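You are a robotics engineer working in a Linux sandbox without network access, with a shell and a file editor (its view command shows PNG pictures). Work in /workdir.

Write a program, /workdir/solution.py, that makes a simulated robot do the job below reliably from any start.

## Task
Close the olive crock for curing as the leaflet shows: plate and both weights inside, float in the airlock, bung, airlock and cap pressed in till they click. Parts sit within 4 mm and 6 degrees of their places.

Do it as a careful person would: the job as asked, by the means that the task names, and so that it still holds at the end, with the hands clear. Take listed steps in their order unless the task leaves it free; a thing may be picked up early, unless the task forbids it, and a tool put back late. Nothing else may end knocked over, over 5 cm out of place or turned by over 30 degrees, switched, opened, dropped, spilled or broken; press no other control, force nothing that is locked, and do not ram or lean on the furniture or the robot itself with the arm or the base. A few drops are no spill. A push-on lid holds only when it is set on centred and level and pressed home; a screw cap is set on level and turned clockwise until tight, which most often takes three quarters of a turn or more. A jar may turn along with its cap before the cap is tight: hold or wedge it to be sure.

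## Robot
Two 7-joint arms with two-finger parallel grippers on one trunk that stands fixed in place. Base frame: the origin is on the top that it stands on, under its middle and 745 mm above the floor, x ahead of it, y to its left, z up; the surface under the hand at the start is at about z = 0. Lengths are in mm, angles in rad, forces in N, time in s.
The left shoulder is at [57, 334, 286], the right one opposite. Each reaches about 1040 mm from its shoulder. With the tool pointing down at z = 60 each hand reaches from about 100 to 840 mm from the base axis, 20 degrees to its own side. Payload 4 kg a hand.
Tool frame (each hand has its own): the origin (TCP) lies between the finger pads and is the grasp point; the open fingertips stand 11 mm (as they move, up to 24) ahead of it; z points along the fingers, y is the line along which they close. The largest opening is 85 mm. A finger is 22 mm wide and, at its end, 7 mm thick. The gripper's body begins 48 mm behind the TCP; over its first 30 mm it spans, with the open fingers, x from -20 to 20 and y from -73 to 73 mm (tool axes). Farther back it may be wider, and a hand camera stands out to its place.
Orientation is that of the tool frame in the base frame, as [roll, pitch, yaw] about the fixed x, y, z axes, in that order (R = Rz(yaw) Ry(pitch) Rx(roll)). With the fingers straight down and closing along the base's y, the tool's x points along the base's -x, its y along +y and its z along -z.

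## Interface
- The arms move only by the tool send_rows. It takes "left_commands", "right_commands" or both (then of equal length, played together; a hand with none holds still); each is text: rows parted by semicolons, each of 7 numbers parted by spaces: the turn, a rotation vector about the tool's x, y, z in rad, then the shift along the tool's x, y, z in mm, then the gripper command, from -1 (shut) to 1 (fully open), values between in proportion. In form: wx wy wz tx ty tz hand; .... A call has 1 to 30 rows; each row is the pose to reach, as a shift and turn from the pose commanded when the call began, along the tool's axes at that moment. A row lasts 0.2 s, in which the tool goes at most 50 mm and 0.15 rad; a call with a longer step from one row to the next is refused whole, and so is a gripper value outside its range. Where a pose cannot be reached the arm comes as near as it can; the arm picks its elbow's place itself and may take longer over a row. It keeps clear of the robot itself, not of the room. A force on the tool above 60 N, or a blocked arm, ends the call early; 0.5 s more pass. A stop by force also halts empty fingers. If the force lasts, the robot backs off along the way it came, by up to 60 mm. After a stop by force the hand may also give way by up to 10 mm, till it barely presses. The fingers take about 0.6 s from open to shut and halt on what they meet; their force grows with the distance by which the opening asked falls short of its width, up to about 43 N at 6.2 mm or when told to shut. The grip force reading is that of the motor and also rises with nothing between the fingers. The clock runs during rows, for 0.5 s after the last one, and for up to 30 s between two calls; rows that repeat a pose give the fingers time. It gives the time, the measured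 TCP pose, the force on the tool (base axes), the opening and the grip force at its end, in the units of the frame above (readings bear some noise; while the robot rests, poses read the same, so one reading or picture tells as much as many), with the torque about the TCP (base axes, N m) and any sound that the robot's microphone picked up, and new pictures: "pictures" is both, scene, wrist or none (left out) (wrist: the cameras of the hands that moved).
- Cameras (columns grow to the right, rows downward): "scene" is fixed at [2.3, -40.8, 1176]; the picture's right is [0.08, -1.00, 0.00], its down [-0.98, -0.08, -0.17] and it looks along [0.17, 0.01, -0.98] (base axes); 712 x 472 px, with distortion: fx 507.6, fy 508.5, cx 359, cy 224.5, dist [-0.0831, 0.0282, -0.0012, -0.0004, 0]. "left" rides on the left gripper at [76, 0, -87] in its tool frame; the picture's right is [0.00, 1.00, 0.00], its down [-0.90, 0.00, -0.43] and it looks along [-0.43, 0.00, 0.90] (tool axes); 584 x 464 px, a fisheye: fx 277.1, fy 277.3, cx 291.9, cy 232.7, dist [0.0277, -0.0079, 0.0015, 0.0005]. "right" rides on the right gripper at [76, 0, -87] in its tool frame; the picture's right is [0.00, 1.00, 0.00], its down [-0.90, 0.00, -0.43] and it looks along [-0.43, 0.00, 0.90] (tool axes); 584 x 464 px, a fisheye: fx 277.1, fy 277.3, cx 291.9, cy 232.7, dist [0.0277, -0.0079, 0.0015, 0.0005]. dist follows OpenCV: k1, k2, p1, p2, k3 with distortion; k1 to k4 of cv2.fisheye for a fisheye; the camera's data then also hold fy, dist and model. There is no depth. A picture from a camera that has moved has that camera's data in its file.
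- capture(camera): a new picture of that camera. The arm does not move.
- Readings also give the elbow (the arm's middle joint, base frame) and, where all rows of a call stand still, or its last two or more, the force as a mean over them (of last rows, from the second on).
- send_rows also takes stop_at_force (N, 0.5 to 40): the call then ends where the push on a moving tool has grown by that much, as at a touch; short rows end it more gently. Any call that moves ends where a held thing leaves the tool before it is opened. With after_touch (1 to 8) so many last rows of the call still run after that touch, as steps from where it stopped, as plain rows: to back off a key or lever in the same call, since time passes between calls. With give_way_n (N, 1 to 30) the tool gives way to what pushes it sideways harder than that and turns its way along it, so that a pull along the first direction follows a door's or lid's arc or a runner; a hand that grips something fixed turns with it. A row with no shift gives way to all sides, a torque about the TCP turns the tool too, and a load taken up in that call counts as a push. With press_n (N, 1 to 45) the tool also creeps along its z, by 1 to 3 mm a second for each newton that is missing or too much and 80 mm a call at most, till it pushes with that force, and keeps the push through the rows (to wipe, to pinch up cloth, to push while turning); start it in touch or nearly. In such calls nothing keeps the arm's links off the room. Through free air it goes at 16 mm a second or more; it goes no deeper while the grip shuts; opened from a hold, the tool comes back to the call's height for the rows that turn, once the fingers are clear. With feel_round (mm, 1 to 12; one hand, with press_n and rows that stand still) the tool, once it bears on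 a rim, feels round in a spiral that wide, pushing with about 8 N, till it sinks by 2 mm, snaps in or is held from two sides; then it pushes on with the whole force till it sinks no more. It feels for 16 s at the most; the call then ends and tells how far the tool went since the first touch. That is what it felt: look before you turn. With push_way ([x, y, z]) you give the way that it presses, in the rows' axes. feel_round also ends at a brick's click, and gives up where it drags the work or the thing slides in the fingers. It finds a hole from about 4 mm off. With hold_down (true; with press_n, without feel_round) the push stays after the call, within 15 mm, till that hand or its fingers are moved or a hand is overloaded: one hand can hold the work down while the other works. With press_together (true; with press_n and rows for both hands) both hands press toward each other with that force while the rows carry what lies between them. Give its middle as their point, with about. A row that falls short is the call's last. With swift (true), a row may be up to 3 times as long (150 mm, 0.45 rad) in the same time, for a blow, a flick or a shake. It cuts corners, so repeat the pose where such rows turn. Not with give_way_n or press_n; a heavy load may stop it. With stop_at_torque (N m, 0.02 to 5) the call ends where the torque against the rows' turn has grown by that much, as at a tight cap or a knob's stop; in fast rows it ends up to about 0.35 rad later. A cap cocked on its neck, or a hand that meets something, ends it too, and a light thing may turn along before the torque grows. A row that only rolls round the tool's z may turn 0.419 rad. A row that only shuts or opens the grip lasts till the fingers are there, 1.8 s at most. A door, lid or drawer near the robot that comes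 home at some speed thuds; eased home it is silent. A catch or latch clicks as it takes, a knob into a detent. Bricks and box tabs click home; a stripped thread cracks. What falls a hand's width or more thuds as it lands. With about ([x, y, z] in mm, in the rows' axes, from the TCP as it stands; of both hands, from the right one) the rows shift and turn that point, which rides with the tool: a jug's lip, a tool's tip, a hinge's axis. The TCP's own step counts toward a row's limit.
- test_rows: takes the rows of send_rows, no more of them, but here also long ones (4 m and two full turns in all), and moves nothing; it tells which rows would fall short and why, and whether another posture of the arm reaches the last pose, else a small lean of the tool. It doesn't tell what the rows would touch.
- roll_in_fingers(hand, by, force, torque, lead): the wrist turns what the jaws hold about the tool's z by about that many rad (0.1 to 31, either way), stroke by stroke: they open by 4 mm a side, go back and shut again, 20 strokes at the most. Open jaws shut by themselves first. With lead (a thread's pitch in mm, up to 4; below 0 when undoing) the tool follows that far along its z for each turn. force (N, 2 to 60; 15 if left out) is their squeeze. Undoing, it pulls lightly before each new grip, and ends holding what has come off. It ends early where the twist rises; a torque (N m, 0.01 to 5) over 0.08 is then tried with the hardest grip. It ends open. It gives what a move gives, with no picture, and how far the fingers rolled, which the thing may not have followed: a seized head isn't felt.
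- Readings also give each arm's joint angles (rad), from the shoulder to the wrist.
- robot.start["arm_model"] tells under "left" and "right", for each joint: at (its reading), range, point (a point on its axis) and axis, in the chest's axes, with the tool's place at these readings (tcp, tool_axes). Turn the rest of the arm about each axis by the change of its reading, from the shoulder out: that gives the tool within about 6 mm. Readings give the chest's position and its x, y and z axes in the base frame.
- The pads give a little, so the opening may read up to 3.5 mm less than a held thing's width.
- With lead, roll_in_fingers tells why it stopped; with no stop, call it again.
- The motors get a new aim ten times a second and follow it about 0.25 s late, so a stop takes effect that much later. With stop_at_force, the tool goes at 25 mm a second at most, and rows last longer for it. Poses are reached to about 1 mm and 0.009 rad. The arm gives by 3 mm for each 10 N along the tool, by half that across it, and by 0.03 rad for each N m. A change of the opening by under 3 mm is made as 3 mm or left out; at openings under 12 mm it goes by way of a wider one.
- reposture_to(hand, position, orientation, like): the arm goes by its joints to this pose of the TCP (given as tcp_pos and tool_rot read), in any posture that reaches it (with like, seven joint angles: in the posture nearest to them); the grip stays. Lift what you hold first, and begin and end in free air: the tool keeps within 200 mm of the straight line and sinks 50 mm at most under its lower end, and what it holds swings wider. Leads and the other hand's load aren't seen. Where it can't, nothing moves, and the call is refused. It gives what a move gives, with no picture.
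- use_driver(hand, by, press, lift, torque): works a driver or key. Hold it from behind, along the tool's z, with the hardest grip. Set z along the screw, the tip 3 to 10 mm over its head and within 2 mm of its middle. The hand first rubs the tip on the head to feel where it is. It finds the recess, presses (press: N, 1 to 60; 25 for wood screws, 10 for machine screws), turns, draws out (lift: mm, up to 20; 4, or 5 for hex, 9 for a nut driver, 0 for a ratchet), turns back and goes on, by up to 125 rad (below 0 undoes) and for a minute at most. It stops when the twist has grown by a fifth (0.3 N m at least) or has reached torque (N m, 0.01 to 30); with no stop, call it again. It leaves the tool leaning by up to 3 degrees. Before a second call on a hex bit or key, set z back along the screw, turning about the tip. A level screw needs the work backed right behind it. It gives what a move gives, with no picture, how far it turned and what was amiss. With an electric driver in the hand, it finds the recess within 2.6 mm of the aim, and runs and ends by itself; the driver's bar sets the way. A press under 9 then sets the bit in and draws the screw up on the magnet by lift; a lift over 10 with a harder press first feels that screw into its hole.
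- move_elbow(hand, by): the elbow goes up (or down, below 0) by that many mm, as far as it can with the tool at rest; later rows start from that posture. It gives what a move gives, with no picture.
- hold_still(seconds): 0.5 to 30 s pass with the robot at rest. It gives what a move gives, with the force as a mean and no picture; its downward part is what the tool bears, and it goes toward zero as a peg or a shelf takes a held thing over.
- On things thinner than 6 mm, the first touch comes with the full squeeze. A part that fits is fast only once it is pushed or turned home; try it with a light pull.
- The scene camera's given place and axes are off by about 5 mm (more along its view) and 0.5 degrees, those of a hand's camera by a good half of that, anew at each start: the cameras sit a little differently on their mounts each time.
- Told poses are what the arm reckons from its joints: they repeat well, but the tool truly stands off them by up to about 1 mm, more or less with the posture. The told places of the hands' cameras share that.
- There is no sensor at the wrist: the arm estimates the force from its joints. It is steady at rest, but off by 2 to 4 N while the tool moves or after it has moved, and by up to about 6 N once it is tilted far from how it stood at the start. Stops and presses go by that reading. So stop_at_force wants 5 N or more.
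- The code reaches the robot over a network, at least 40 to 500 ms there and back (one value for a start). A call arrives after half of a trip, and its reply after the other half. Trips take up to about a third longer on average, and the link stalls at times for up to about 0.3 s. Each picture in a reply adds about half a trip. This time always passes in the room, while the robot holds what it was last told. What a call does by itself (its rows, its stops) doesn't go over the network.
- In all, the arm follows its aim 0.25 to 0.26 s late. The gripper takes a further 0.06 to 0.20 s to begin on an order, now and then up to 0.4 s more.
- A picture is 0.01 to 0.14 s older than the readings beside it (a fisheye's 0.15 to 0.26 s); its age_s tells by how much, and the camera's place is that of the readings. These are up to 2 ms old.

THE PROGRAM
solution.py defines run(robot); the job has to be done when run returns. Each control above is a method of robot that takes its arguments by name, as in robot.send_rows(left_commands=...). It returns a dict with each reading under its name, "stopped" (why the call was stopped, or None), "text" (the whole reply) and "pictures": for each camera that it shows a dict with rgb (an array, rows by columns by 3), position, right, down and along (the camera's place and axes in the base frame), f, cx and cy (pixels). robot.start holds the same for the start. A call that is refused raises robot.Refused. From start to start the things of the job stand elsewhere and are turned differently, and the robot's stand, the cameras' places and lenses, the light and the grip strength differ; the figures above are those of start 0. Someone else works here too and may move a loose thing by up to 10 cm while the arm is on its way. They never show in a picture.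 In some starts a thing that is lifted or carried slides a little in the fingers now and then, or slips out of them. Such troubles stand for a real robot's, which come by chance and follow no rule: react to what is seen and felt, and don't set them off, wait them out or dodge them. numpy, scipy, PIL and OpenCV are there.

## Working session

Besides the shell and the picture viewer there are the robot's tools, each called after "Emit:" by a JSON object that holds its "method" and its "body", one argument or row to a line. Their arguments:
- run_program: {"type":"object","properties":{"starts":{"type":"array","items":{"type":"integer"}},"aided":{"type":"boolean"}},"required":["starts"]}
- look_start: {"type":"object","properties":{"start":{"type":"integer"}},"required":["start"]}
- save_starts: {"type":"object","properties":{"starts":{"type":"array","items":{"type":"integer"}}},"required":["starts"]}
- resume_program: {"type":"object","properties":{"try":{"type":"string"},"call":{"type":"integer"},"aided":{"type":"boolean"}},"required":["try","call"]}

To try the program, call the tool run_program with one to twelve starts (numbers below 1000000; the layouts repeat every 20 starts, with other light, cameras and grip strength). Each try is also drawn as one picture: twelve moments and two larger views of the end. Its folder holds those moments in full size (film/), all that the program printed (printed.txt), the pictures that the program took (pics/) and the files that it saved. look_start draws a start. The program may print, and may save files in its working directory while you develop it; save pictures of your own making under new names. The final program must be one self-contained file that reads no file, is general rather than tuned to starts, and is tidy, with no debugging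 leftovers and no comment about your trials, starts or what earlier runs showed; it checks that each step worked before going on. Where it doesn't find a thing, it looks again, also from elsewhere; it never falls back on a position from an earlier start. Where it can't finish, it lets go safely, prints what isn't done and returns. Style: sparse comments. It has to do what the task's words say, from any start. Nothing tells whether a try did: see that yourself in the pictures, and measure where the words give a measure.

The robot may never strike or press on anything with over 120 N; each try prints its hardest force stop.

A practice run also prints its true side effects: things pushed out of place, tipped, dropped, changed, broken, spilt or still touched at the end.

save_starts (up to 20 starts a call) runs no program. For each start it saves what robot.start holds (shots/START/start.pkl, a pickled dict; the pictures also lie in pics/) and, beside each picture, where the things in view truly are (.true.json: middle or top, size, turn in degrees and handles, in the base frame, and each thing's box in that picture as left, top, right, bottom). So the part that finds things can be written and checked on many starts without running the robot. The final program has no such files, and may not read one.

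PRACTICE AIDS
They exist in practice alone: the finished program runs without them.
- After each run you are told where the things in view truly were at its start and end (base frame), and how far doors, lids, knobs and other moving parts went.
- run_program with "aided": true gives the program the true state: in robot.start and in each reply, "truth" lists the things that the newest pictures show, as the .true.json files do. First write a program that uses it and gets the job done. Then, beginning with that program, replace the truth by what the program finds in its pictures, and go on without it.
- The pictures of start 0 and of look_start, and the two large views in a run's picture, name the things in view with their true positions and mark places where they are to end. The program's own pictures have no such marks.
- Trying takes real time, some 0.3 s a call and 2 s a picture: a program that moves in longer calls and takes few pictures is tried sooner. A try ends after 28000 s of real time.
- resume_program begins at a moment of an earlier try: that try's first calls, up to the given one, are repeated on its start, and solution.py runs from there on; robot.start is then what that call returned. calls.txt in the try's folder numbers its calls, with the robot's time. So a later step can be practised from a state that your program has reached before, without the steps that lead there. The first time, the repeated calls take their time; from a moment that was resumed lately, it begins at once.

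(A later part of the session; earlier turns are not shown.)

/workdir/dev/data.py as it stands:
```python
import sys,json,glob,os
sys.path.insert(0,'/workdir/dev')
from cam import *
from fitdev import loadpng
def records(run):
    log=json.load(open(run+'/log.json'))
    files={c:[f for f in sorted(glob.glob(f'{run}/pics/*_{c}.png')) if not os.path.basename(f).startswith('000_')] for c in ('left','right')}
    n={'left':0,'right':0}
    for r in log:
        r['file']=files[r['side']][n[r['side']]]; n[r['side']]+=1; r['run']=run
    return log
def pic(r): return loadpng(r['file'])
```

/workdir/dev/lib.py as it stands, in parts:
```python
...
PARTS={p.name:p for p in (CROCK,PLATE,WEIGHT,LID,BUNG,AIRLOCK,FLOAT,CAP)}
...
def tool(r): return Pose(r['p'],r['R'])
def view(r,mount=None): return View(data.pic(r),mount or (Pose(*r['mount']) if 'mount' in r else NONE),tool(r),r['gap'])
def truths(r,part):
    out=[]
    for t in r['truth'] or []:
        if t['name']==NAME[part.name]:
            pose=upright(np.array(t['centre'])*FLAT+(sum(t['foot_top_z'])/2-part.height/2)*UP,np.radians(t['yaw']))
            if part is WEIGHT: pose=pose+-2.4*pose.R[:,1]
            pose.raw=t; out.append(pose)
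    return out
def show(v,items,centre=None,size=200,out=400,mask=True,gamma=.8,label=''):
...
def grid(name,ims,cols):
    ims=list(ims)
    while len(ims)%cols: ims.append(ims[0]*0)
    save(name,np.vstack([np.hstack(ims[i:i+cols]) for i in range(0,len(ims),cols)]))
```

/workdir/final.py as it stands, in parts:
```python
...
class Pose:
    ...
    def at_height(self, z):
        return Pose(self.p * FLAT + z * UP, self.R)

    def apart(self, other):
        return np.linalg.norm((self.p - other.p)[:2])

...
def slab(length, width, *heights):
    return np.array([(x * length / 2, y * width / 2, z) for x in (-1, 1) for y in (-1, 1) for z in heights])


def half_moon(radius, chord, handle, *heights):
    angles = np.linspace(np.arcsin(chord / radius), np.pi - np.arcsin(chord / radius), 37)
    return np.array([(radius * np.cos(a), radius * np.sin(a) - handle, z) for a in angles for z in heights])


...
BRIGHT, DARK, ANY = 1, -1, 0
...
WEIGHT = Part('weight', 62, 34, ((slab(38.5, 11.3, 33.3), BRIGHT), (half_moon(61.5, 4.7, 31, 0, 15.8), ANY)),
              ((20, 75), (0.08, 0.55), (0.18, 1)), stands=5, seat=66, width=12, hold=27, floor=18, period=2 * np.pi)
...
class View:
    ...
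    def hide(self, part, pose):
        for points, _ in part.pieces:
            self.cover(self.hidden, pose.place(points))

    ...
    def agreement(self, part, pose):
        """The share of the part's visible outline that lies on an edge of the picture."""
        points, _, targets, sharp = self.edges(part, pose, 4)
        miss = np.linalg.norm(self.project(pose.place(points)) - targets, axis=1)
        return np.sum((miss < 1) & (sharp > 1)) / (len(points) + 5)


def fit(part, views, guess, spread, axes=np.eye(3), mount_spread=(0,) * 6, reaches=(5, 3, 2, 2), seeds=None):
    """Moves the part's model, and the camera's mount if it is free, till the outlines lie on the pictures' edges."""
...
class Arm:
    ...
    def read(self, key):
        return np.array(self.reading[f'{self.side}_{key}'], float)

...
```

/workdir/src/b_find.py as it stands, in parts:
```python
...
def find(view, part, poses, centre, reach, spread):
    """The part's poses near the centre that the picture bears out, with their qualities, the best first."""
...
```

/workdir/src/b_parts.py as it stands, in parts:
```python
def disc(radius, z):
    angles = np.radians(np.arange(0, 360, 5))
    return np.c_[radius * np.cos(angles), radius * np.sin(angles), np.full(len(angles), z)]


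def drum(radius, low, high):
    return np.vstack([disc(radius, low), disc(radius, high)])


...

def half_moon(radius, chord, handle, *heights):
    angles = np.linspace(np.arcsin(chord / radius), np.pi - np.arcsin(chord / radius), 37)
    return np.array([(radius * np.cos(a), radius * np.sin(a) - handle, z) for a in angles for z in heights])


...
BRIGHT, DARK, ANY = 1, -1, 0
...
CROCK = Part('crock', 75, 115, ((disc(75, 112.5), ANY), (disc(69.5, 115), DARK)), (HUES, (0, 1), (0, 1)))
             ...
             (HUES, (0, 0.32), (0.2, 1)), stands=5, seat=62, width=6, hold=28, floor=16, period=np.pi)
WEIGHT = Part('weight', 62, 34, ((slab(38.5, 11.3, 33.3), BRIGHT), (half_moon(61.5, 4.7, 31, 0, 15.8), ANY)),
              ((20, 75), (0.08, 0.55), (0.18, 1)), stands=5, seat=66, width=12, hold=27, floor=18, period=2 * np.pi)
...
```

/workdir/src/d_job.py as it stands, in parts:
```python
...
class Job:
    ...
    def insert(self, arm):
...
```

View /workdir/runs/015_start20/film.png

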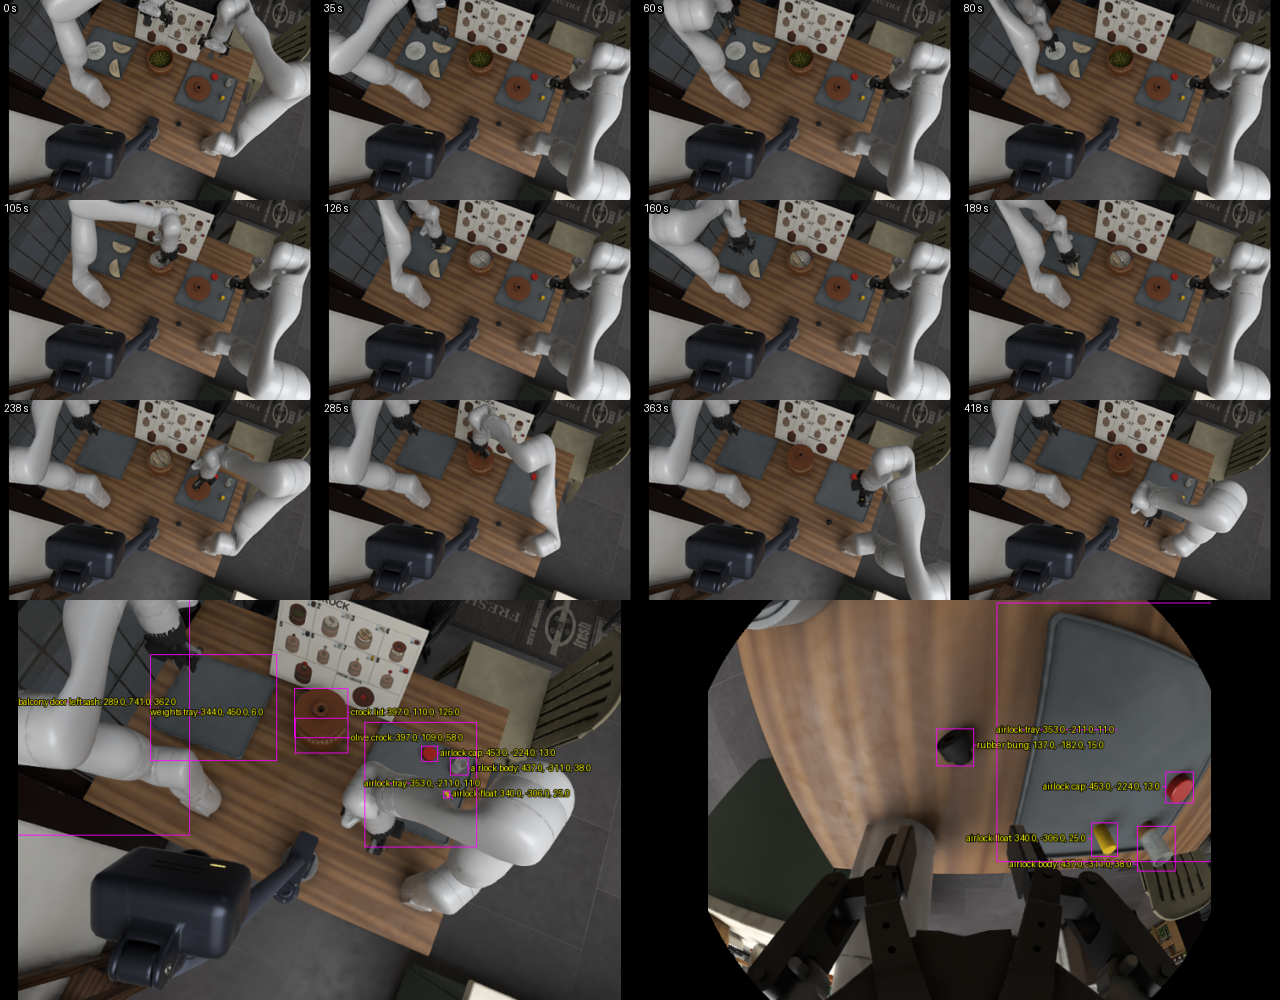

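```bash
cd /workdir; for s in 20 21 22 24 25; do echo == $s; grep -E "r380|PLAN" runs/015_start$s/out.txt | cut -c1-260 | head -24; done
```

```text
== 20
   find #0 crock r380: 0.60 [397.0, 100.6, 1.4] err=[-0.0, -8.4, 1.4]
   find #0 lid r380: 0.87 [341.7, -154.9, -3.9] err=[-2.3, 1.1, -8.9]; 0.42 [22.4, -38.2, 6.3] err=[-321.6, 117.8, 1.3]
   find #0 weight r380: 0.64 [529.7, 59.8, 5.4] err=[138.1, -320.2, 0.4] yaw=-2.9; 0.63 [63.9, -84.0, 4.6] err=[-191.0, -434.6, -0.4] yaw=-36.6; 0.47 [550.0, -444.9, 5.2] err=[156.9, -822.7, 0.2] yaw=64.0
   find #0 cap r380: 0.94 [451.3, -223.4, 0.8] err=[-1.7, 0.6, -4.2]; 0.44 [545.8, 58.5, 7.0] err=[92.8, 282.5, 2.0]
   find #0 float r380: 0.84 [337.5, -306.2, 4.8] err=[-2.5, -0.2, -0.2]
   find #0 airlock r380: 0.80 [435.1, -310.5, 5.0] err=[-1.9, 0.5, -2.0]
   find #0 bung r380: 0.80 [108.6, -131.9, 1.6] err=[4.6, -2.9, 1.6]; 0.47 [73.8, -100.8, 3.4] err=[-30.2, 28.2, 3.4]; 0.47 [17.4, -99.6, 1.8] err=[-86.6, 29.4, 1.8]; 0.42 [-4.2, 75.9, 0.7] err=[-108.2, 204.9, 0.7]
   find #1 crock r380: 0.72 [398.3, 108.1, -5.6] err=[1.3, -0.9, -5.6]
   find #1 lid r380: 0.43 [579.2, 41.7, 5.3] err=[235.2, 197.7, 0.3]; 0.43 [21.4, 33.8, 5.6] err=[-322.6, 189.8, 0.6]
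   find #1 plate r380: 0.91 [320.6, 522.8, 3.9] err=[-0.4, 1.8, -1.1] yaw=0.5; 0.51 [428.8, 385.4, 4.3] err=[107.8, -135.6, -0.7] yaw=-32.6
   find #1 weight r380: 0.86 [396.4, 382.4, 3.2] err=[0.0, 2.3, -1.8] yaw=-0.4; 0.71 [256.3, 354.2, 2.2] err=[-0.1, 3.1, -2.8] yaw=-1.2; 0.51 [26.1, -2.6, 6.2] err=[-230.7, -354.0, 1.2] yaw=12.0; 0.48 [51.6, 78.2, 4.5] err=[-203.4, -277.2, -0.5] yaw=-35.8
   find #1 cap r380: 0.45 [536.8, 22.6, 4.4] err=[83.8, 246.6, -0.6]
  61.6 PLAN plate at [321.0, 521.0, 5.0] lean 0 twist 4.65 room 65
 105.3 PLAN weight at [396.0, 382.0, 3.0] lean 0 twist 4.60 room 42
 153.1 PLAN weight at [256.0, 354.0, 2.0] lean -12 twist 3.51 room 65
 173.8 PLAN weight at [255.0, 352.0, 3.0] lean -12 twist 3.52 room 66
 245.5 PLAN lid at [343.0, -155.0, 5.0] lean 0 twist 1.80 room 67
 294.4 PLAN bung at [109.0, -132.0, 2.0] lean -8 twist 2.91 room -13
   find #38 bung r380: 0.65 [139.5, -180.6, 1.2] err=[2.5, 1.4, -0.3] TILT=90
 320.9 PLAN bung at [139.0, -181.0, 1.0] lean -16 twist 3.46 room 24
   find #40 bung r380: 0.62 [139.1, -180.8, 1.6] err=[2.1, 1.2, 0.1] TILT=90
 342.7 PLAN bung at [139.0, -181.0, 2.0] lean -16 twist 3.46 room 24
   find #42 bung r380: 0.61 [139.3, -180.2, 1.2] err=[2.3, 1.8, -0.3] TILT=90
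 364.3 PLAN bung at [139.0, -180.0, 1.0] lean -16 twist 3.46 room 24
== 21
   find #0 lid r380: 0.86 [340.7, -151.4, -0.0] err=[-4.3, 1.6, -5.0]
   find #0 weight r380: 0.64 [527.4, 62.9, 5.4] err=[159.8, -363.1, 0.4] yaw=0.3
   find #0 cap r380: 0.94 [451.4, -218.4, 2.3] err=[-3.6, 1.6, -2.7]; 0.44 [543.3, 63.7, 7.1] err=[88.3, 283.7, 2.1]
   find #0 float r380: 0.86 [338.3, -303.3, 4.7] err=[-4.7, -0.3, -0.3]
   find #0 airlock r380: 0.84 [436.8, -306.4, 7.1] err=[-3.2, 1.6, 0.1]
   find #0 bung r380: 0.84 [113.6, -252.3, 0.7] err=[-1.4, -1.3, 0.7]; 0.59 [-12.3, 80.3, 0.9] err=[-127.3, 331.3, 0.9]; 0.54 [339.6, -302.9, 2.4] err=[224.6, -51.9, 2.4]
   find #1 crock r380: 0.51 [375.8, 160.1, 0.1] err=[0.8, 11.1, 0.1]
   find #1 lid r380: 0.47 [21.3, 41.5, 5.4] err=[-323.7, 194.5, 0.4]
   find #1 plate r380: 0.91 [300.6, 570.0, 0.4] err=[-2.4, 1.0, -4.6] yaw=-0.8; 0.52 [402.1, 428.4, 4.8] err=[99.1, -140.6, -0.2] yaw=-28.4
   find #1 weight r380: 0.87 [369.9, 425.7, 2.9] err=[-2.5, -0.3, -2.1] yaw=0.3; 0.76 [259.0, 425.0, 3.1] err=[-0.6, 0.0, -1.9] yaw=0.5; 0.61 [540.4, -64.7, 5.5] err=[168.7, -492.4, 0.5] yaw=44.9; 0.48 [558.3, 221.9, 5.2] err=[187.8, -206.4, 0.2] yaw=78.7
   find #1 cap r380: 0.43 [531.6, 25.3, 4.2] err=[76.6, 245.3, -0.8]
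   find #1 bung r380: 0.47 [11.4, 101.9, 3.9] err=[-103.6, 352.9, 3.9]; 0.46 [-59.5, 70.0, 1.7] err=[-174.5, 321.0, 1.7]; 0.45 [76.0, 103.9, 3.9] err=[-39.0, 354.9, 3.9]; 0.42 [18.5, 104.4, 3.0] err=[-96.5, 355.4, 3.0]
  56.2 PLAN plate at [302.0, 569.0, 5.0] lean 0 twist 4.46 room 59
== 22
   find #0 crock r380: 0.60 [380.5, -28.9, -2.5] err=[-3.5, -1.9, -2.5]
   find #0 lid r380: 0.76 [340.8, -352.2, -5.4] err=[-4.2, 0.8, -10.4]; 0.45 [379.4, -5.6, 4.1] err=[34.4, 347.4, -0.9]
   find #0 weight r380: 0.70 [527.3, 70.0, 5.9] err=[143.7, -124.0, 0.9] yaw=3.0; 0.61 [36.1, -493.5, 5.2] err=[-246.9, -669.9, 0.2] yaw=-49.7; 0.51 [45.2, -570.5, 4.5] err=[-237.8, -742.1, -0.5] yaw=-51.0; 0.51 [48.3, -80.7, 5.5] err=[-234.7, -252.3, 0.5] yaw
   find #0 cap r380: 0.78 [449.1, -416.0, 2.9] err=[-5.9, 4.0, -2.1]; 0.50 [540.3, -151.6, 5.2] err=[85.3, 268.4, 0.2]; 0.44 [533.7, -178.7, 4.4] err=[78.7, 241.3, -0.6]
   find #0 float r380: 0.83 [338.7, -498.7, 3.9] err=[-4.3, 4.3, -1.1]; 0.50 [339.2, -496.1, 5.7] err=[-3.8, 6.9, 0.7]
   find #0 airlock r380: 0.73 [434.7, -503.1, 5.7] err=[-5.3, 4.9, -1.3]; 0.59 [344.3, -345.4, 5.9] err=[-95.7, 162.6, -1.1]
   find #0 bung r380: 0.76 [198.7, -476.9, 0.6] err=[-0.3, 6.1, 0.6] TILT=3; 0.49 [66.8, -475.3, 3.6] err=[-132.2, 7.7, 3.6] TILT=3
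   find #1 crock r380: 0.57 [384.5, -34.0, -5.0] err=[0.5, -7.0, -5.0]
   find #1 plate r380: 0.92 [326.7, 337.3, 3.8] err=[-1.3, -4.7, -1.2] yaw=-0.2; 0.52 [419.6, 186.3, 4.1] err=[91.6, -155.7, -0.9] yaw=-28.3; 0.51 [252.7, 188.6, 3.4] err=[-75.3, -153.4, -1.6] yaw=-65.5
   find #1 weight r380: 0.90 [387.2, 189.5, 1.7] err=[-1.2, -4.3, -3.3] yaw=-0.1; 0.83 [279.4, 170.3, 1.5] err=[-1.7, -5.2, -3.5] yaw=-0.2; 0.70 [532.8, -72.7, 6.3] err=[149.2, -266.7, 1.3] yaw=3.1; 0.55 [564.8, -7.8, 5.7] err=[177.9, -204.0, 0.7] yaw=69.7
   find #1 airlock r380: 0.45 [100.2, 504.3, 7.0] err=[-339.8, 1012.3, -0.0]
   find #1 bung r380: 0.54 [555.2, 594.7, 1.7] err=[356.2, 1077.7, 1.7] TILT=3
  57.9 PLAN plate at [328.0, 342.0, 5.0] lean 0 twist 1.99 room 65
 125.6 PLAN weight at [387.0, 190.0, 2.0] lean 0 twist 1.92 room 10
 167.8 PLAN weight at [279.0, 170.0, 2.0] lean 0 twist 4.66 room 63
== 24
   find #0 crock r380: 0.68 [384.5, -49.0, -1.6] err=[-2.5, 3.0, -1.6]
   find #0 lid r380: 0.88 [342.2, -303.3, 2.4] err=[-2.8, -0.3, -2.6]; 0.50 [384.0, -53.3, 3.7] err=[39.0, 249.7, -1.3]; 0.44 [584.0, -128.1, 6.1] err=[239.0, 174.9, 1.1]
   find #0 weight r380: 0.69 [537.9, 58.7, 5.5] err=[150.3, -212.3, 0.5] yaw=0.4; 0.53 [58.4, -532.7, 4.8] err=[-223.6, -800.3, -0.2] yaw=-89.7; 0.44 [554.9, -94.8, 5.8] err=[163.4, -363.9, 0.8] yaw=-53.9
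   find #0 cap r380: 0.89 [453.1, -370.2, 3.3] err=[-1.9, -0.2, -1.7]
   find #0 float r380: 0.88 [340.2, -454.5, 3.3] err=[-2.8, -1.5, -1.7]; 0.67 [340.4, -453.6, 4.8] err=[-2.6, -0.6, -0.2]
   find #0 airlock r380: 0.85 [438.2, -458.5, 7.7] err=[-1.8, -0.5, 0.7]
   find #0 bung r380: 0.83 [142.8, -301.5, 0.8] err=[-3.2, -0.5, 0.8]; 0.46 [-14.2, 86.0, 1.1] err=[-160.2, 387.0, 1.1]
   find #1 crock r380: 0.52 [388.6, -53.8, -2.8] err=[1.6, -1.8, -2.8]
   find #1 lid r380: 0.47 [588.6, 113.3, 5.0] err=[243.6, 416.3, 0.0]
   find #1 plate r380: 0.90 [325.5, 415.9, 6.8] err=[2.5, 1.9, 1.8] yaw=-1.9; 0.52 [426.6, 272.0, 7.2] err=[103.6, -142.0, 2.2] yaw=-31.5; 0.44 [247.6, 271.9, 5.1] err=[-75.4, -142.1, 0.1] yaw=-15.0
   find #1 weight r380: 0.92 [393.9, 272.9, 6.9] err=[1.5, 1.9, 1.9] yaw=-0.7; 0.84 [282.2, 272.3, 5.1] err=[2.6, 2.3, 0.1] yaw=0.1; 0.72 [-28.4, 662.9, 2.8] err=[-312.1, 391.2, -2.2] yaw=45.2; 0.57 [578.8, 70.4, 4.8] err=[188.2, -202.9, -0.2] yaw=76.8
   find #1 airlock r380: 0.52 [8.1, 629.6, 6.3] err=[-431.9, 1087.6, -0.7]
   find #1 bung r380: 0.49 [573.8, 533.0, 2.3] err=[427.8, 834.0, 2.3]; 0.45 [23.2, 599.4, 1.5] err=[-122.8, 900.4, 1.5]
  64.1 PLAN plate at [323.0, 414.0, 5.0] lean 0 twist 1.79 room 56
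 118.8 PLAN weight at [394.0, 273.0, 7.0] lean 0 twist 1.73 room 12
 171.9 PLAN weight at [282.0, 272.0, 5.0] lean -8 twist 2.01 room 68
 262.9 PLAN lid at [344.0, -303.0, 5.0] lean 0 twist 1.74 room 67
 315.1 PLAN bung at [143.0, -301.0, 1.0] lean -32 twist 3.21 room 23
 397.7 PLAN airlock at [438.0, -459.0, 8.0] lean 0 twist 1.64 room 42
 467.7 PLAN float at [340.0, -455.0, 3.0] lean 0 twist 1.73 room 73
 513.5 PLAN cap at [453.0, -370.0, 3.0] lean 0 twist 1.41 room 48
 534.6 PLAN cap at [439.0, -318.0, 5.0] lean 0 twist 4.68 room 51
== 25
   find #0 crock r380: 0.58 [392.9, 66.2, -0.8] err=[-1.1, -6.8, -0.8]
   find #0 lid r380: 0.91 [342.5, -155.8, -1.5] err=[-2.5, -2.8, -6.5]; 0.45 [17.4, -40.7, 4.9] err=[-327.6, 112.3, -0.1]
   find #0 weight r380: 0.54 [19.0, -86.6, 8.8] err=[-246.9, -441.2, 3.8] yaw=42.6; 0.49 [556.5, -452.2, 5.2] err=[162.4, -827.0, 0.2] yaw=65.7; 0.44 [553.1, 44.3, 4.9] err=[157.1, -330.5, -0.1] yaw=-68.2
   find #0 cap r380: 0.94 [452.7, -223.8, 1.2] err=[-2.3, -3.8, -3.8]; 0.44 [545.6, 55.9, 6.6] err=[90.6, 275.9, 1.6]
   find #0 float r380: 0.89 [339.9, -306.9, 3.8] err=[-3.1, -3.9, -1.2]
   find #0 airlock r380: 0.89 [437.2, -311.5, 5.6] err=[-2.8, -3.5, -1.4]
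   find #0 bung r380: 0.87 [98.0, -153.0, 0.8] err=[1.0, -4.0, 0.8]; 0.56 [339.6, -307.1, 2.9] err=[242.6, -158.1, 2.9]; 0.50 [-6.0, 75.6, 1.2] err=[-103.0, 224.6, 1.2]
   find #1 crock r380: 0.66 [392.5, 70.5, -3.2] err=[-1.5, -2.5, -3.2]
   find #1 lid r380: 0.52 [587.7, 29.6, 5.0] err=[242.7, 182.6, 0.0]
   find #1 plate r380: 0.92 [324.8, 520.9, 5.5] err=[-2.2, -0.1, 0.5] yaw=-1.0; 0.50 [427.6, 379.3, 7.2] err=[100.6, -141.7, 2.2] yaw=-30.9; 0.45 [285.4, 382.6, 5.0] err=[-41.6, -138.4, 0.0] yaw=27.1
   find #1 weight r380: 0.91 [395.2, 377.7, 5.3] err=[-2.2, 0.7, 0.3] yaw=-0.6; 0.91 [266.1, 358.6, 6.4] err=[-1.6, -0.1, 1.4] yaw=0.1; 0.61 [541.9, -72.2, 6.3] err=[145.1, -450.9, 1.3] yaw=41.4; 0.50 [558.0, 218.0, 5.1] err=[162.3, -161.3, 0.1] yaw=73.1
   find #1 cap r380: 0.47 [534.5, 19.8, 4.1] err=[79.5, 239.8, -0.9]
   find #1 airlock r380: 0.44 [369.0, 497.8, 7.2] err=[-71.0, 805.8, 0.2]
  57.8 PLAN plate at [326.0, 520.0, 5.0] lean 0 twist 4.63 room 65
 102.2 PLAN weight at [395.0, 378.0, 5.0] lean 0 twist 4.58 room 29
 144.4 PLAN weight at [266.0, 359.0, 6.0] lean -12 twist 2.43 room 69
 225.2 PLAN lid at [346.0, -154.0, 5.0] lean 0 twist 1.80 room 67
 268.4 PLAN bung at [98.0, -153.0, 1.0] lean -12 twist 2.91 room 48
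 325.9 PLAN airlock at [437.0, -312.0, 6.0] lean 0 twist 4.66 room 39
 381.4 PLAN float at [340.0, -307.0, 4.0] lean 0 twist 1.75 room 73
 429.0 PLAN cap at [453.0, -224.0, 1.0] lean 0 twist 4.71 room 46
```

```bash
cd /workdir; cat > /tmp/a.py <<'E'
import sys; sys.path.insert(0,'/workdir/dev')
from lib import *
ims=[]
for s,ns in ((23,(14,15,20,21)),(25,(12,13,18,19))):
    log=data.records(f'/workdir/runs/015_start{s}')
    for n in ns:
        r=log[n]; v=view(r); t=min(truths(r,WEIGHT),key=lambda q:q.apart(tool(r))).at_height(5)
        ims.append(show(v,[(WEIGHT,t)],size=190 if r['p'][2]>100 else 340,out=480,mask=False,label=f"{s} {n} {r['tag']}"))
grid('a',ims[:6],3)
E
python3 /tmp/a.py
```

```text
(no output)
```

View /workdir/view/a.png

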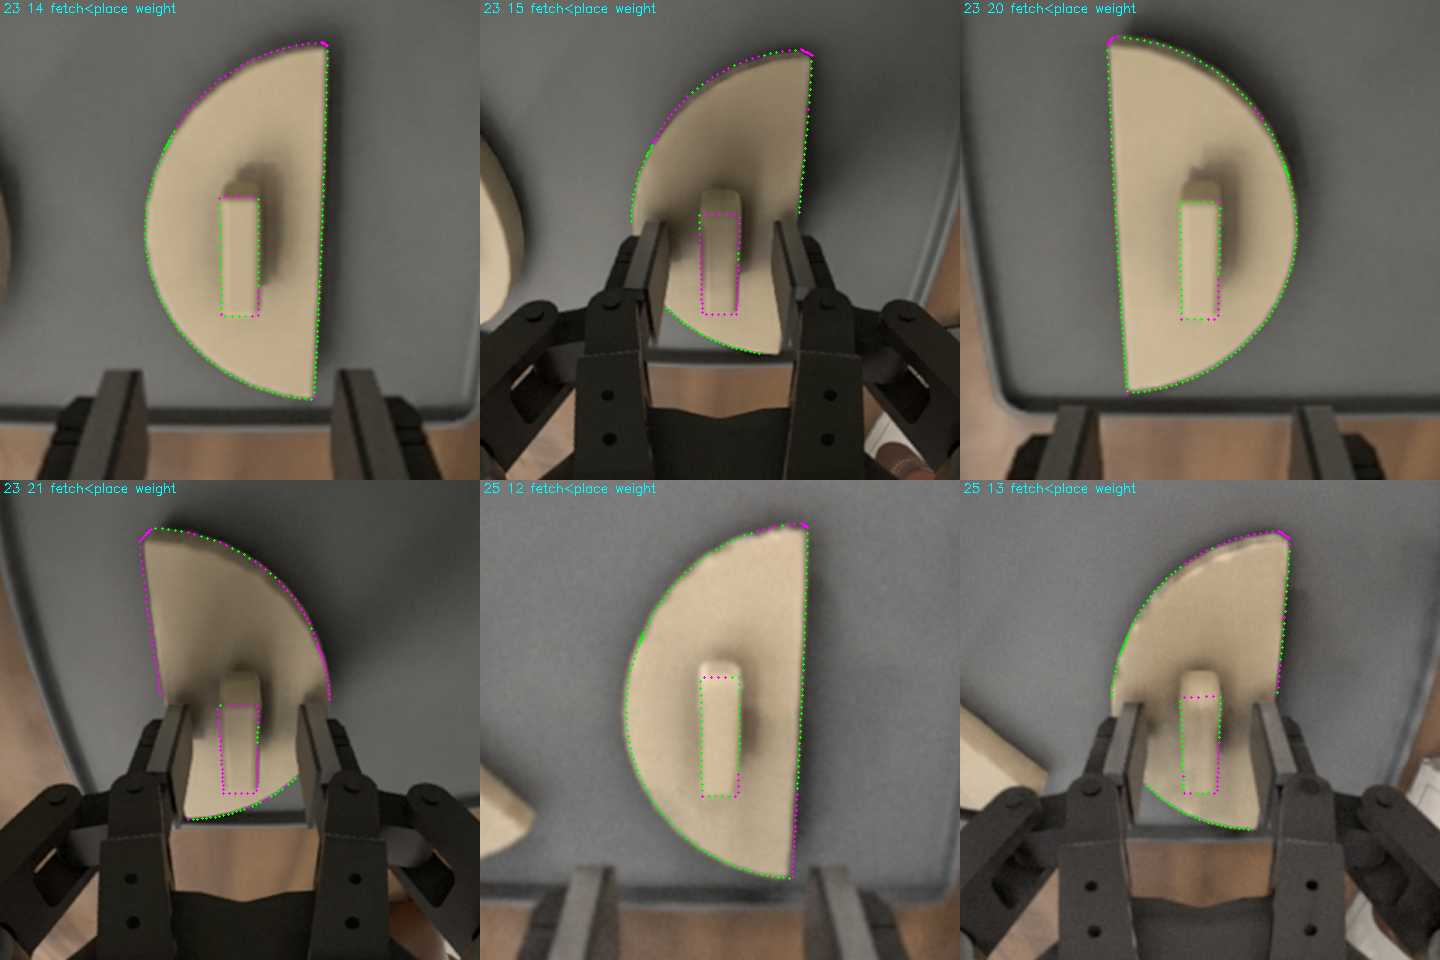

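```bash
cd /workdir; cat > /tmp/a.py <<'E'
import sys; sys.path.insert(0,'/workdir/dev')
from lib import *
runs=sorted(glob.glob('/workdir/runs/01[45]_*'))
H=lambda *z:half_moon(61.5,4.7,31,*z)
V={'old':WEIGHT,
'top':replace(WEIGHT,pieces=((slab(38.5,11.3,33.3),BRIGHT),(H(15.8),BRIGHT))),
'topany':replace(WEIGHT,pieces=((slab(38.5,11.3,33.3),BRIGHT),(H(15.8),ANY))),
'both':replace(WEIGHT,pieces=((slab(38.5,11.3,33.3),BRIGHT),(H(15.8),BRIGHT),(H(0,15.8),ANY))),
'both2':replace(WEIGHT,pieces=((slab(39,11.6,16,33.3),ANY),(H(15.8),BRIGHT),(H(0,15.8),ANY))),
'top2':replace(WEIGHT,pieces=((slab(39,11.6,16,33.3),ANY),(H(15.8),BRIGHT))),
'bare':replace(WEIGHT,pieces=((H(15.8),BRIGHT),(H(0,15.8),ANY))),
'baretop':replace(WEIGHT,pieces=((H(15.8),BRIGHT),)),
}
items=[]
for run in runs:
    for r in data.records(run):
        if r['tag'].endswith('weight') and r['truth']:
            v=view(r); t=min(truths(r,WEIGHT),key=lambda q:q.apart(tool(r)))
            k=r['tag'].split()[0]
            if k.startswith('fetch'): k='above' if r['p'][2]>100 else 'at'; t=t.at_height(5)
            elif k=='track<aim': k='sight' if t.p[2]>135 else 'hover'
            if t.apart(tool(r))>100 or t.raw['tilt']>2: continue
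            if k.startswith('insp'): t=min(truths(r,WEIGHT),key=lambda q:q.apart(prev))
            prev=t
            items.append((k,v,t))
for name,W in V.items():
    out={}
    for k,v,t in items:
        q=fit(W,[v],t,(3,3,2.5,0,0,.1)); d=v.tool.R.T@(q.p-t.p)*[1,np.sign((v.tool.R.T@t.R)[1,1]),-1]
        out.setdefault(k,[]).append([*d,v.agreement(W,q)])
    print(name)
    for k,o in out.items(): o=np.array(o); print(f'   {k:14s}',len(o),o.mean(0).round(2),o.std(0).round(2),o[:,3].min().round(2))
E
python3 /tmp/a.py
```

```text
Traceback (most recent call last):
  File "/tmp/a.py", line 22, in <module>
    if t.apart(tool(r))>100 or t.raw['tilt']>2: continue
                               ^^^^^
AttributeError: 'Pose' object has no attribute 'raw'. Did you mean: 'yaw'?
```

```bash
cd /workdir; sed -i 's/if part is WEIGHT: pose=pose+-2.4\*pose.R\[:,1\]/if part.name=="weight": pose=pose+-2.4*pose.R[:,1]/' dev/lib.py; sed -i "s/k=r\['tag'\].split()\[0\]/k=r['tag'].split()[0]; tilt=t.raw['tilt']/; s/t.raw\['tilt'\]>2/tilt>2/" /tmp/a.py; python3 /tmp/a.py
```

```text
old
   above          13 [-0.54  0.18 -1.96  0.87] [0.71 0.39 0.7  0.06] 0.76
   at             13 [-0.44  0.45 -1.2   0.74] [0.42 0.48 0.42 0.06] 0.65
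   sight          12 [-0.64  0.28 -1.07  0.79] [0.46 0.52 0.43 0.05] 0.71
   hover          12 [-0.59  0.51 -1.16  0.78] [0.51 0.42 0.27 0.06] 0.66
   track<proud    18 [-1.    0.51 -1.82  0.61] [0.98 0.36 1.11 0.1 ] 0.43
   inspect<place  12 [-0.23  0.66 -2.67  0.8 ] [0.6  0.3  0.4  0.07] 0.65
top
   above          13 [ 0.18  0.25 -1.05  0.9 ] [0.49 0.4  0.78 0.04] 0.81
   at             13 [-0.2   0.4  -0.94  0.71] [0.39 0.49 0.53 0.06] 0.62
   sight          12 [ 0.01  0.22 -1.1   0.63] [1.07 0.52 0.49 0.11] 0.43
   hover          12 [ 0.15  0.57 -0.76  0.56] [1.22 0.35 1.29 0.15] 0.32
   track<proud    18 [-1.13  0.47 -2.13  0.66] [1.08 0.4  0.95 0.1 ] 0.42
   inspect<place  12 [-0.19  0.42 -2.14  0.88] [0.56 0.25 0.3  0.04] 0.76
topany
   above          13 [ 0.18  0.25 -1.06  0.9 ] [0.49 0.4  0.78 0.04] 0.81
   at             13 [-0.21  0.37 -0.92  0.71] [0.39 0.46 0.51 0.06] 0.63
   sight          12 [-0.02  0.2  -1.19  0.73] [1.06 0.51 0.5  0.09] 0.59
   hover          12 [ 0.41  0.53 -0.55  0.65] [0.82 0.38 1.11 0.09] 0.51
   track<proud    18 [-0.96  0.39 -1.84  0.65] [1.21 0.47 1.51 0.07] 0.56
   inspect<place  12 [-0.18  0.4  -2.09  0.83] [0.57 0.24 0.31 0.06] 0.74
both
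   above          13 [ 0.07  0.25 -1.18  0.89] [0.43 0.4  0.63 0.02] 0.86
   at             13 [-0.31  0.42 -1.04  0.8 ] [0.39 0.45 0.39 0.05] 0.7
   sight          12 [-0.65  0.23 -1.08  0.73] [0.49 0.51 0.39 0.08] 0.63
   hover          12 [-0.53  0.5  -1.15  0.69] [0.53 0.41 0.33 0.12] 0.54
   track<proud    18 [-1.09  0.6  -2.14  0.64] [0.89 0.31 0.98 0.1 ] 0.47
   inspect<place  12 [-0.23  0.58 -2.51  0.86] [0.57 0.28 0.25 0.03] 0.79
both2
   above          13 [ 0.06  0.26 -1.2   0.86] [0.41 0.4  0.61 0.03] 0.81
   at             13 [-0.32  0.29 -0.93  0.82] [0.39 0.4  0.31 0.03] 0.77
   sight          12 [-0.65  0.22 -1.16  0.72] [0.49 0.51 0.43 0.06] 0.64
   hover          12 [-0.51  0.46 -1.17  0.68] [0.53 0.41 0.25 0.1 ] 0.57
   track<proud    18 [-1.28  0.57 -2.27  0.62] [0.78 0.32 0.83 0.1 ] 0.44
   inspect<place  12 [-0.24  0.6  -2.55  0.79] [0.55 0.29 0.25 0.04] 0.73
top2
   above          13 [ 0.16  0.27 -1.07  0.86] [0.47 0.39 0.76 0.04] 0.76
   at             13 [-0.22  0.17 -0.7   0.77] [0.38 0.38 0.31 0.03] 0.72
   sight          12 [-0.08  0.13 -1.2   0.61] [1.05 0.57 0.62 0.11] 0.43
   hover          12 [-0.11  0.23 -1.27  0.56] [0.94 0.58 0.79 0.12] 0.36
   track<proud    18 [-1.05  0.36 -1.97  0.63] [1.13 0.48 1.01 0.1 ] 0.44
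   inspect<place  12 [-0.19  0.43 -2.2   0.77] [0.53 0.27 0.31 0.05] 0.67
bare
   above          13 [ 0.07  0.26 -1.18  0.91] [0.41 0.4  0.61 0.03] 0.88
   at             13 [-0.32  0.39 -1.03  0.91] [0.38 0.42 0.35 0.04] 0.83
   sight          12 [-0.65  0.23 -1.07  0.76] [0.48 0.51 0.41 0.07] 0.67
   hover          12 [-0.54  0.5  -1.13  0.73] [0.53 0.41 0.31 0.12] 0.57
   track<proud    18 [-0.87  0.59 -2.19  0.65] [0.91 0.31 0.85 0.12] 0.43
   inspect<place  12 [-0.25  0.62 -2.59  0.88] [0.56 0.28 0.25 0.04] 0.82
baretop
   above          13 [ 0.18  0.27 -1.05  0.96] [0.46 0.4  0.77 0.02] 0.9
   at             13 [-0.21  0.35 -0.88  0.9 ] [0.38 0.42 0.34 0.06] 0.76
   sight          12 [-0.    0.25 -1.02  0.68] [1.05 0.5  0.49 0.11] 0.46
   hover          12 [ 0.04  0.57 -0.64  0.61] [1.23 0.37 1.16 0.15] 0.35
   track<proud    18 [-1.06  0.53 -2.53  0.69] [1.13 0.33 0.87 0.1 ] 0.47
   inspect<place  12 [-0.19  0.48 -2.26  0.91] [0.57 0.3  0.38 0.06] 0.73
```

```bash
cd /workdir; python3 - <<'E'
s=open('/tmp/a.py').read()
i=s.index("V={"); j=s.index("items=[]")
s=s[:i]+'''
def mk(R,c,o,t,z0,h=None):
    H=lambda *z:half_moon(R,c,o,*z)
    return replace(WEIGHT,pieces=((H(t),BRIGHT),(H(z0,t),ANY))+(((slab(39,11.6,16,33.3),ANY),) if h else ()))
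V={str(a):mk(*a) for a in ((61.5,4.7,31,15,0),(61.2,5,31,15,0),(61.2,5,31,15.5,0),(61,5,31,15.5,0.5),(61.5,5.3,31,15,0),(61.2,5,31,15,0,1))}
'''+s[j:]
open('/tmp/b.py','w').write(s)
E
python3 /tmp/b.py
```

```text
(61.5, 4.7, 31, 15, 0)
   above          13 [-0.01  0.26 -0.43  0.91] [0.41 0.4  0.61 0.03] 0.88
   at             13 [-0.29  0.39 -0.14  0.92] [0.37 0.44 0.29 0.03] 0.87
   sight          12 [-0.62  0.23 -0.27  0.77] [0.48 0.51 0.42 0.07] 0.67
   hover          12 [-0.51  0.49 -0.3   0.73] [0.56 0.4  0.33 0.11] 0.61
   track<proud    18 [-0.9   0.58 -1.49  0.65] [0.91 0.31 0.81 0.12] 0.45
   inspect<place  12 [-0.25  0.63 -1.83  0.88] [0.56 0.28 0.26 0.04] 0.82
(61.2, 5, 31, 15, 0)
   above          13 [0.6  0.21 1.34 0.91] [0.43 0.42 0.6  0.02] 0.89
   at             13 [0.3  0.4  0.62 0.91] [0.37 0.42 0.3  0.03] 0.85
   sight          12 [-0.03  0.21  0.67  0.77] [0.48 0.51 0.4  0.07] 0.67
   hover          12 [0.08 0.5  0.59 0.74] [0.52 0.41 0.38 0.11] 0.58
   track<proud    18 [-0.31  0.55 -0.45  0.66] [0.78 0.3  0.82 0.11] 0.44
   inspect<place  12 [-0.17  0.39 -0.39  0.88] [0.55 0.27 0.25 0.04] 0.83
(61.2, 5, 31, 15.5, 0)
   above          13 [0.65 0.21 0.87 0.91] [0.42 0.42 0.62 0.03] 0.88
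   at             13 [0.29 0.4  0.08 0.91] [0.37 0.41 0.34 0.04] 0.83
   sight          12 [-0.02  0.21  0.16  0.77] [0.47 0.51 0.41 0.07] 0.67
   hover          12 [0.06 0.5  0.08 0.73] [0.53 0.42 0.4  0.11] 0.58
   track<proud    18 [-0.49  0.54 -1.    0.67] [0.82 0.3  0.85 0.1 ] 0.49
   inspect<place  12 [-0.17  0.39 -0.87  0.88] [0.55 0.27 0.24 0.04] 0.82
(61, 5, 31, 15.5, 0.5)
   above          13 [0.86 0.3  1.55 0.91] [0.42 0.42 0.6  0.02] 0.88
   at             13 [0.59 0.49 0.5  0.91] [0.36 0.42 0.3  0.03] 0.85
   sight          12 [0.27 0.3  0.58 0.77] [0.45 0.51 0.39 0.07] 0.66
   hover          12 [0.34 0.59 0.49 0.73] [0.52 0.41 0.36 0.11] 0.58
   track<proud    18 [-0.39  0.63 -0.73  0.66] [0.78 0.3  0.78 0.1 ] 0.49
   inspect<place  12 [-0.14  0.38 -0.23  0.88] [0.55 0.27 0.25 0.03] 0.84
(61.5, 5.3, 31, 15, 0)
   above          13 [ 0.56 -0.11  1.07  0.91] [0.45 0.41 0.6  0.02] 0.88
   at             13 [0.15 0.14 0.27 0.89] [0.37 0.41 0.32 0.03] 0.83
   sight          12 [-0.14 -0.09  0.51  0.76] [0.45 0.51 0.4  0.07] 0.66
   hover          12 [-0.11  0.22  0.38  0.73] [0.58 0.43 0.48 0.1 ] 0.56
   track<proud    18 [-0.28  0.24 -0.52  0.65] [0.69 0.3  0.85 0.1 ] 0.44
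   inspect<place  12 [-0.19  0.18 -0.83  0.88] [0.57 0.27 0.27 0.03] 0.83
(61.2, 5, 31, 15, 0, 1)
   above          13 [0.56 0.21 1.28 0.86] [0.43 0.41 0.59 0.03] 0.81
   at             13 [0.27 0.27 0.73 0.81] [0.37 0.38 0.24 0.03] 0.76
   sight          12 [-0.05  0.19  0.64  0.72] [0.5  0.51 0.4  0.06] 0.62
   hover          12 [0.09 0.46 0.56 0.68] [0.54 0.41 0.39 0.1 ] 0.53
   track<proud    18 [-0.43  0.54 -0.54  0.61] [0.76 0.31 0.85 0.09] 0.48
   inspect<place  12 [-0.16  0.39 -0.39  0.78] [0.55 0.28 0.22 0.04] 0.74
```

```bash
cd /workdir; python3 - <<'E'
import re
s=open('src/b_parts.py').read()
s=s.replace("((slab(38.5, 11.3, 33.3), BRIGHT), (half_moon(61.5, 4.7, 31, 0, 15.8), ANY))","((half_moon(15.3), BRIGHT), (half_moon(0, 15.3), ANY))")
s=s.replace("def half_moon(radius, chord, handle, *heights):\n","def half_moon(*heights, radius=61.4, chord=5.3, handle=30.8):\n")
open('src/b_parts.py','w').write(s)
E
cat > /tmp/a.py <<'E'
import sys; sys.path.insert(0,'/workdir/dev')
from lib import *
runs=sorted(glob.glob('/workdir/runs/01[345]_*'))
C=lambda *p:replace(CROCK,pieces=p)
V={'old':CROCK,'rim':C((disc(75,112.5),ANY)),'rim+ol':C((disc(75,112.5),ANY),(disc(66,60.5),DARK)),'drum':C((drum(75,108,113),ANY)),'drum0':C((drum(75,0,113),ANY)),
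'rim+in':C((disc(75,112.5),ANY),(disc(67,113),ANY))}
items=[];ims=[]
for run in runs:
    seen=set()
    for r in data.records(run):
        if r['tag'] in('track<aim plate','track<aim lid') and r['tag'] not in seen:
            seen.add(r['tag']); v=view(r); t=truths(r,CROCK)[0].at_height(0); P=PARTS[r['tag'].split()[1]]
            v.hide(P,v.tool@Pose(*r['held'])); items.append((P.name,v,t))
for name,W in V.items():
    print(name)
    for k in('plate','lid'):
        o=[]
        for kk,v,t in items:
            if kk!=k: continue
            f=find(v,W,[t+[3,-4,0]],t.p+[3,-4,0],20,(3,3,0,0,0,0))
            o.append(f"{f[0][0]:.2f}{(f[0][1].p-t.p)[:2].round(1)}" if f else '-')
        print('  ',k,*o)
grid('a',[show(v,[(V['rim+ol'],t)],size=330,out=360,label=k) for k,v,t in items[:12]],4)
E
python3 /tmp/a.py
```

```text
old
   plate 0.57[-0.2  0.4] 0.59[ 0.  -0.8] 0.49[-0.3  0.5] 0.44[-0.3 -1.2] 0.42[0.4 0.6] 0.59[-0.8 -0.1] 0.55[-1.1 -0.1] 0.44[-1.2 -0.9]
   lid 0.52[-0.2  0.7] 0.45[-0.4  1.2] 0.45[ 0.2 -0.7] 0.49[-0.2  0.1] 0.51[ 0.  -1.2]
rim
   plate 0.61[-0.1  0.5] 0.57[-0.7 -1. ] 0.54[-0.3 -0. ] 0.52[-0.3 -0.2] 0.53[-1.2 -0.4] 0.66[-0.9 -0.5] 0.63[-1.2 -0.1] 0.64[-1.3 -1.1]
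   lid 0.58[ 0.8 -0.4] 0.61[-1.1  0.2] 0.57[-0.4 -1.7] 0.55[-0.1  0.3] 0.65[ 0.1 -1.4]
rim+ol
   plate 0.68[0.2 0.3] 0.68[ 0.6 -0.2] 0.54[-0.3 -0.8] 0.58[-0.4 -0.2] 0.67[0.4 0.5] 0.67[-0.9 -0.6] 0.60[-0.1  0.2] 0.65[-1.2 -1.1]
   lid - - 0.43[ 1.8 -1.8] - -
drum
   plate 0.67[0.1 0.2] 0.62[ 0.5 -0.1] 0.48[-0.1  0.2] 0.52[-0.4 -0.7] 0.56[0.3 0.5] 0.64[-0.8 -0.5] 0.55[-1.4 -0.2] 0.55[-0.9 -0.7]
   lid 0.61[ 0.8 -0.1] 0.61[-1.4  0.7] 0.60[-0.5 -1.3] 0.56[0.2 0.1] 0.58[-0.2 -1. ]
drum0
   plate 0.67[0.1 0.2] 0.62[ 0.5 -0.1] 0.48[-0.1  0.2] 0.52[-0.4 -0.7] 0.56[0.3 0.5] 0.64[-0.8 -0.5] 0.55[-1.4 -0.2] 0.55[-0.9 -0.7]
   lid 0.61[ 0.8 -0.1] 0.61[-1.4  0.7] 0.60[-0.5 -1.3] 0.56[0.2 0.1] 0.58[-0.2 -1. ]
rim+in
   plate - - - - - - - -
   lid - - - - -
```

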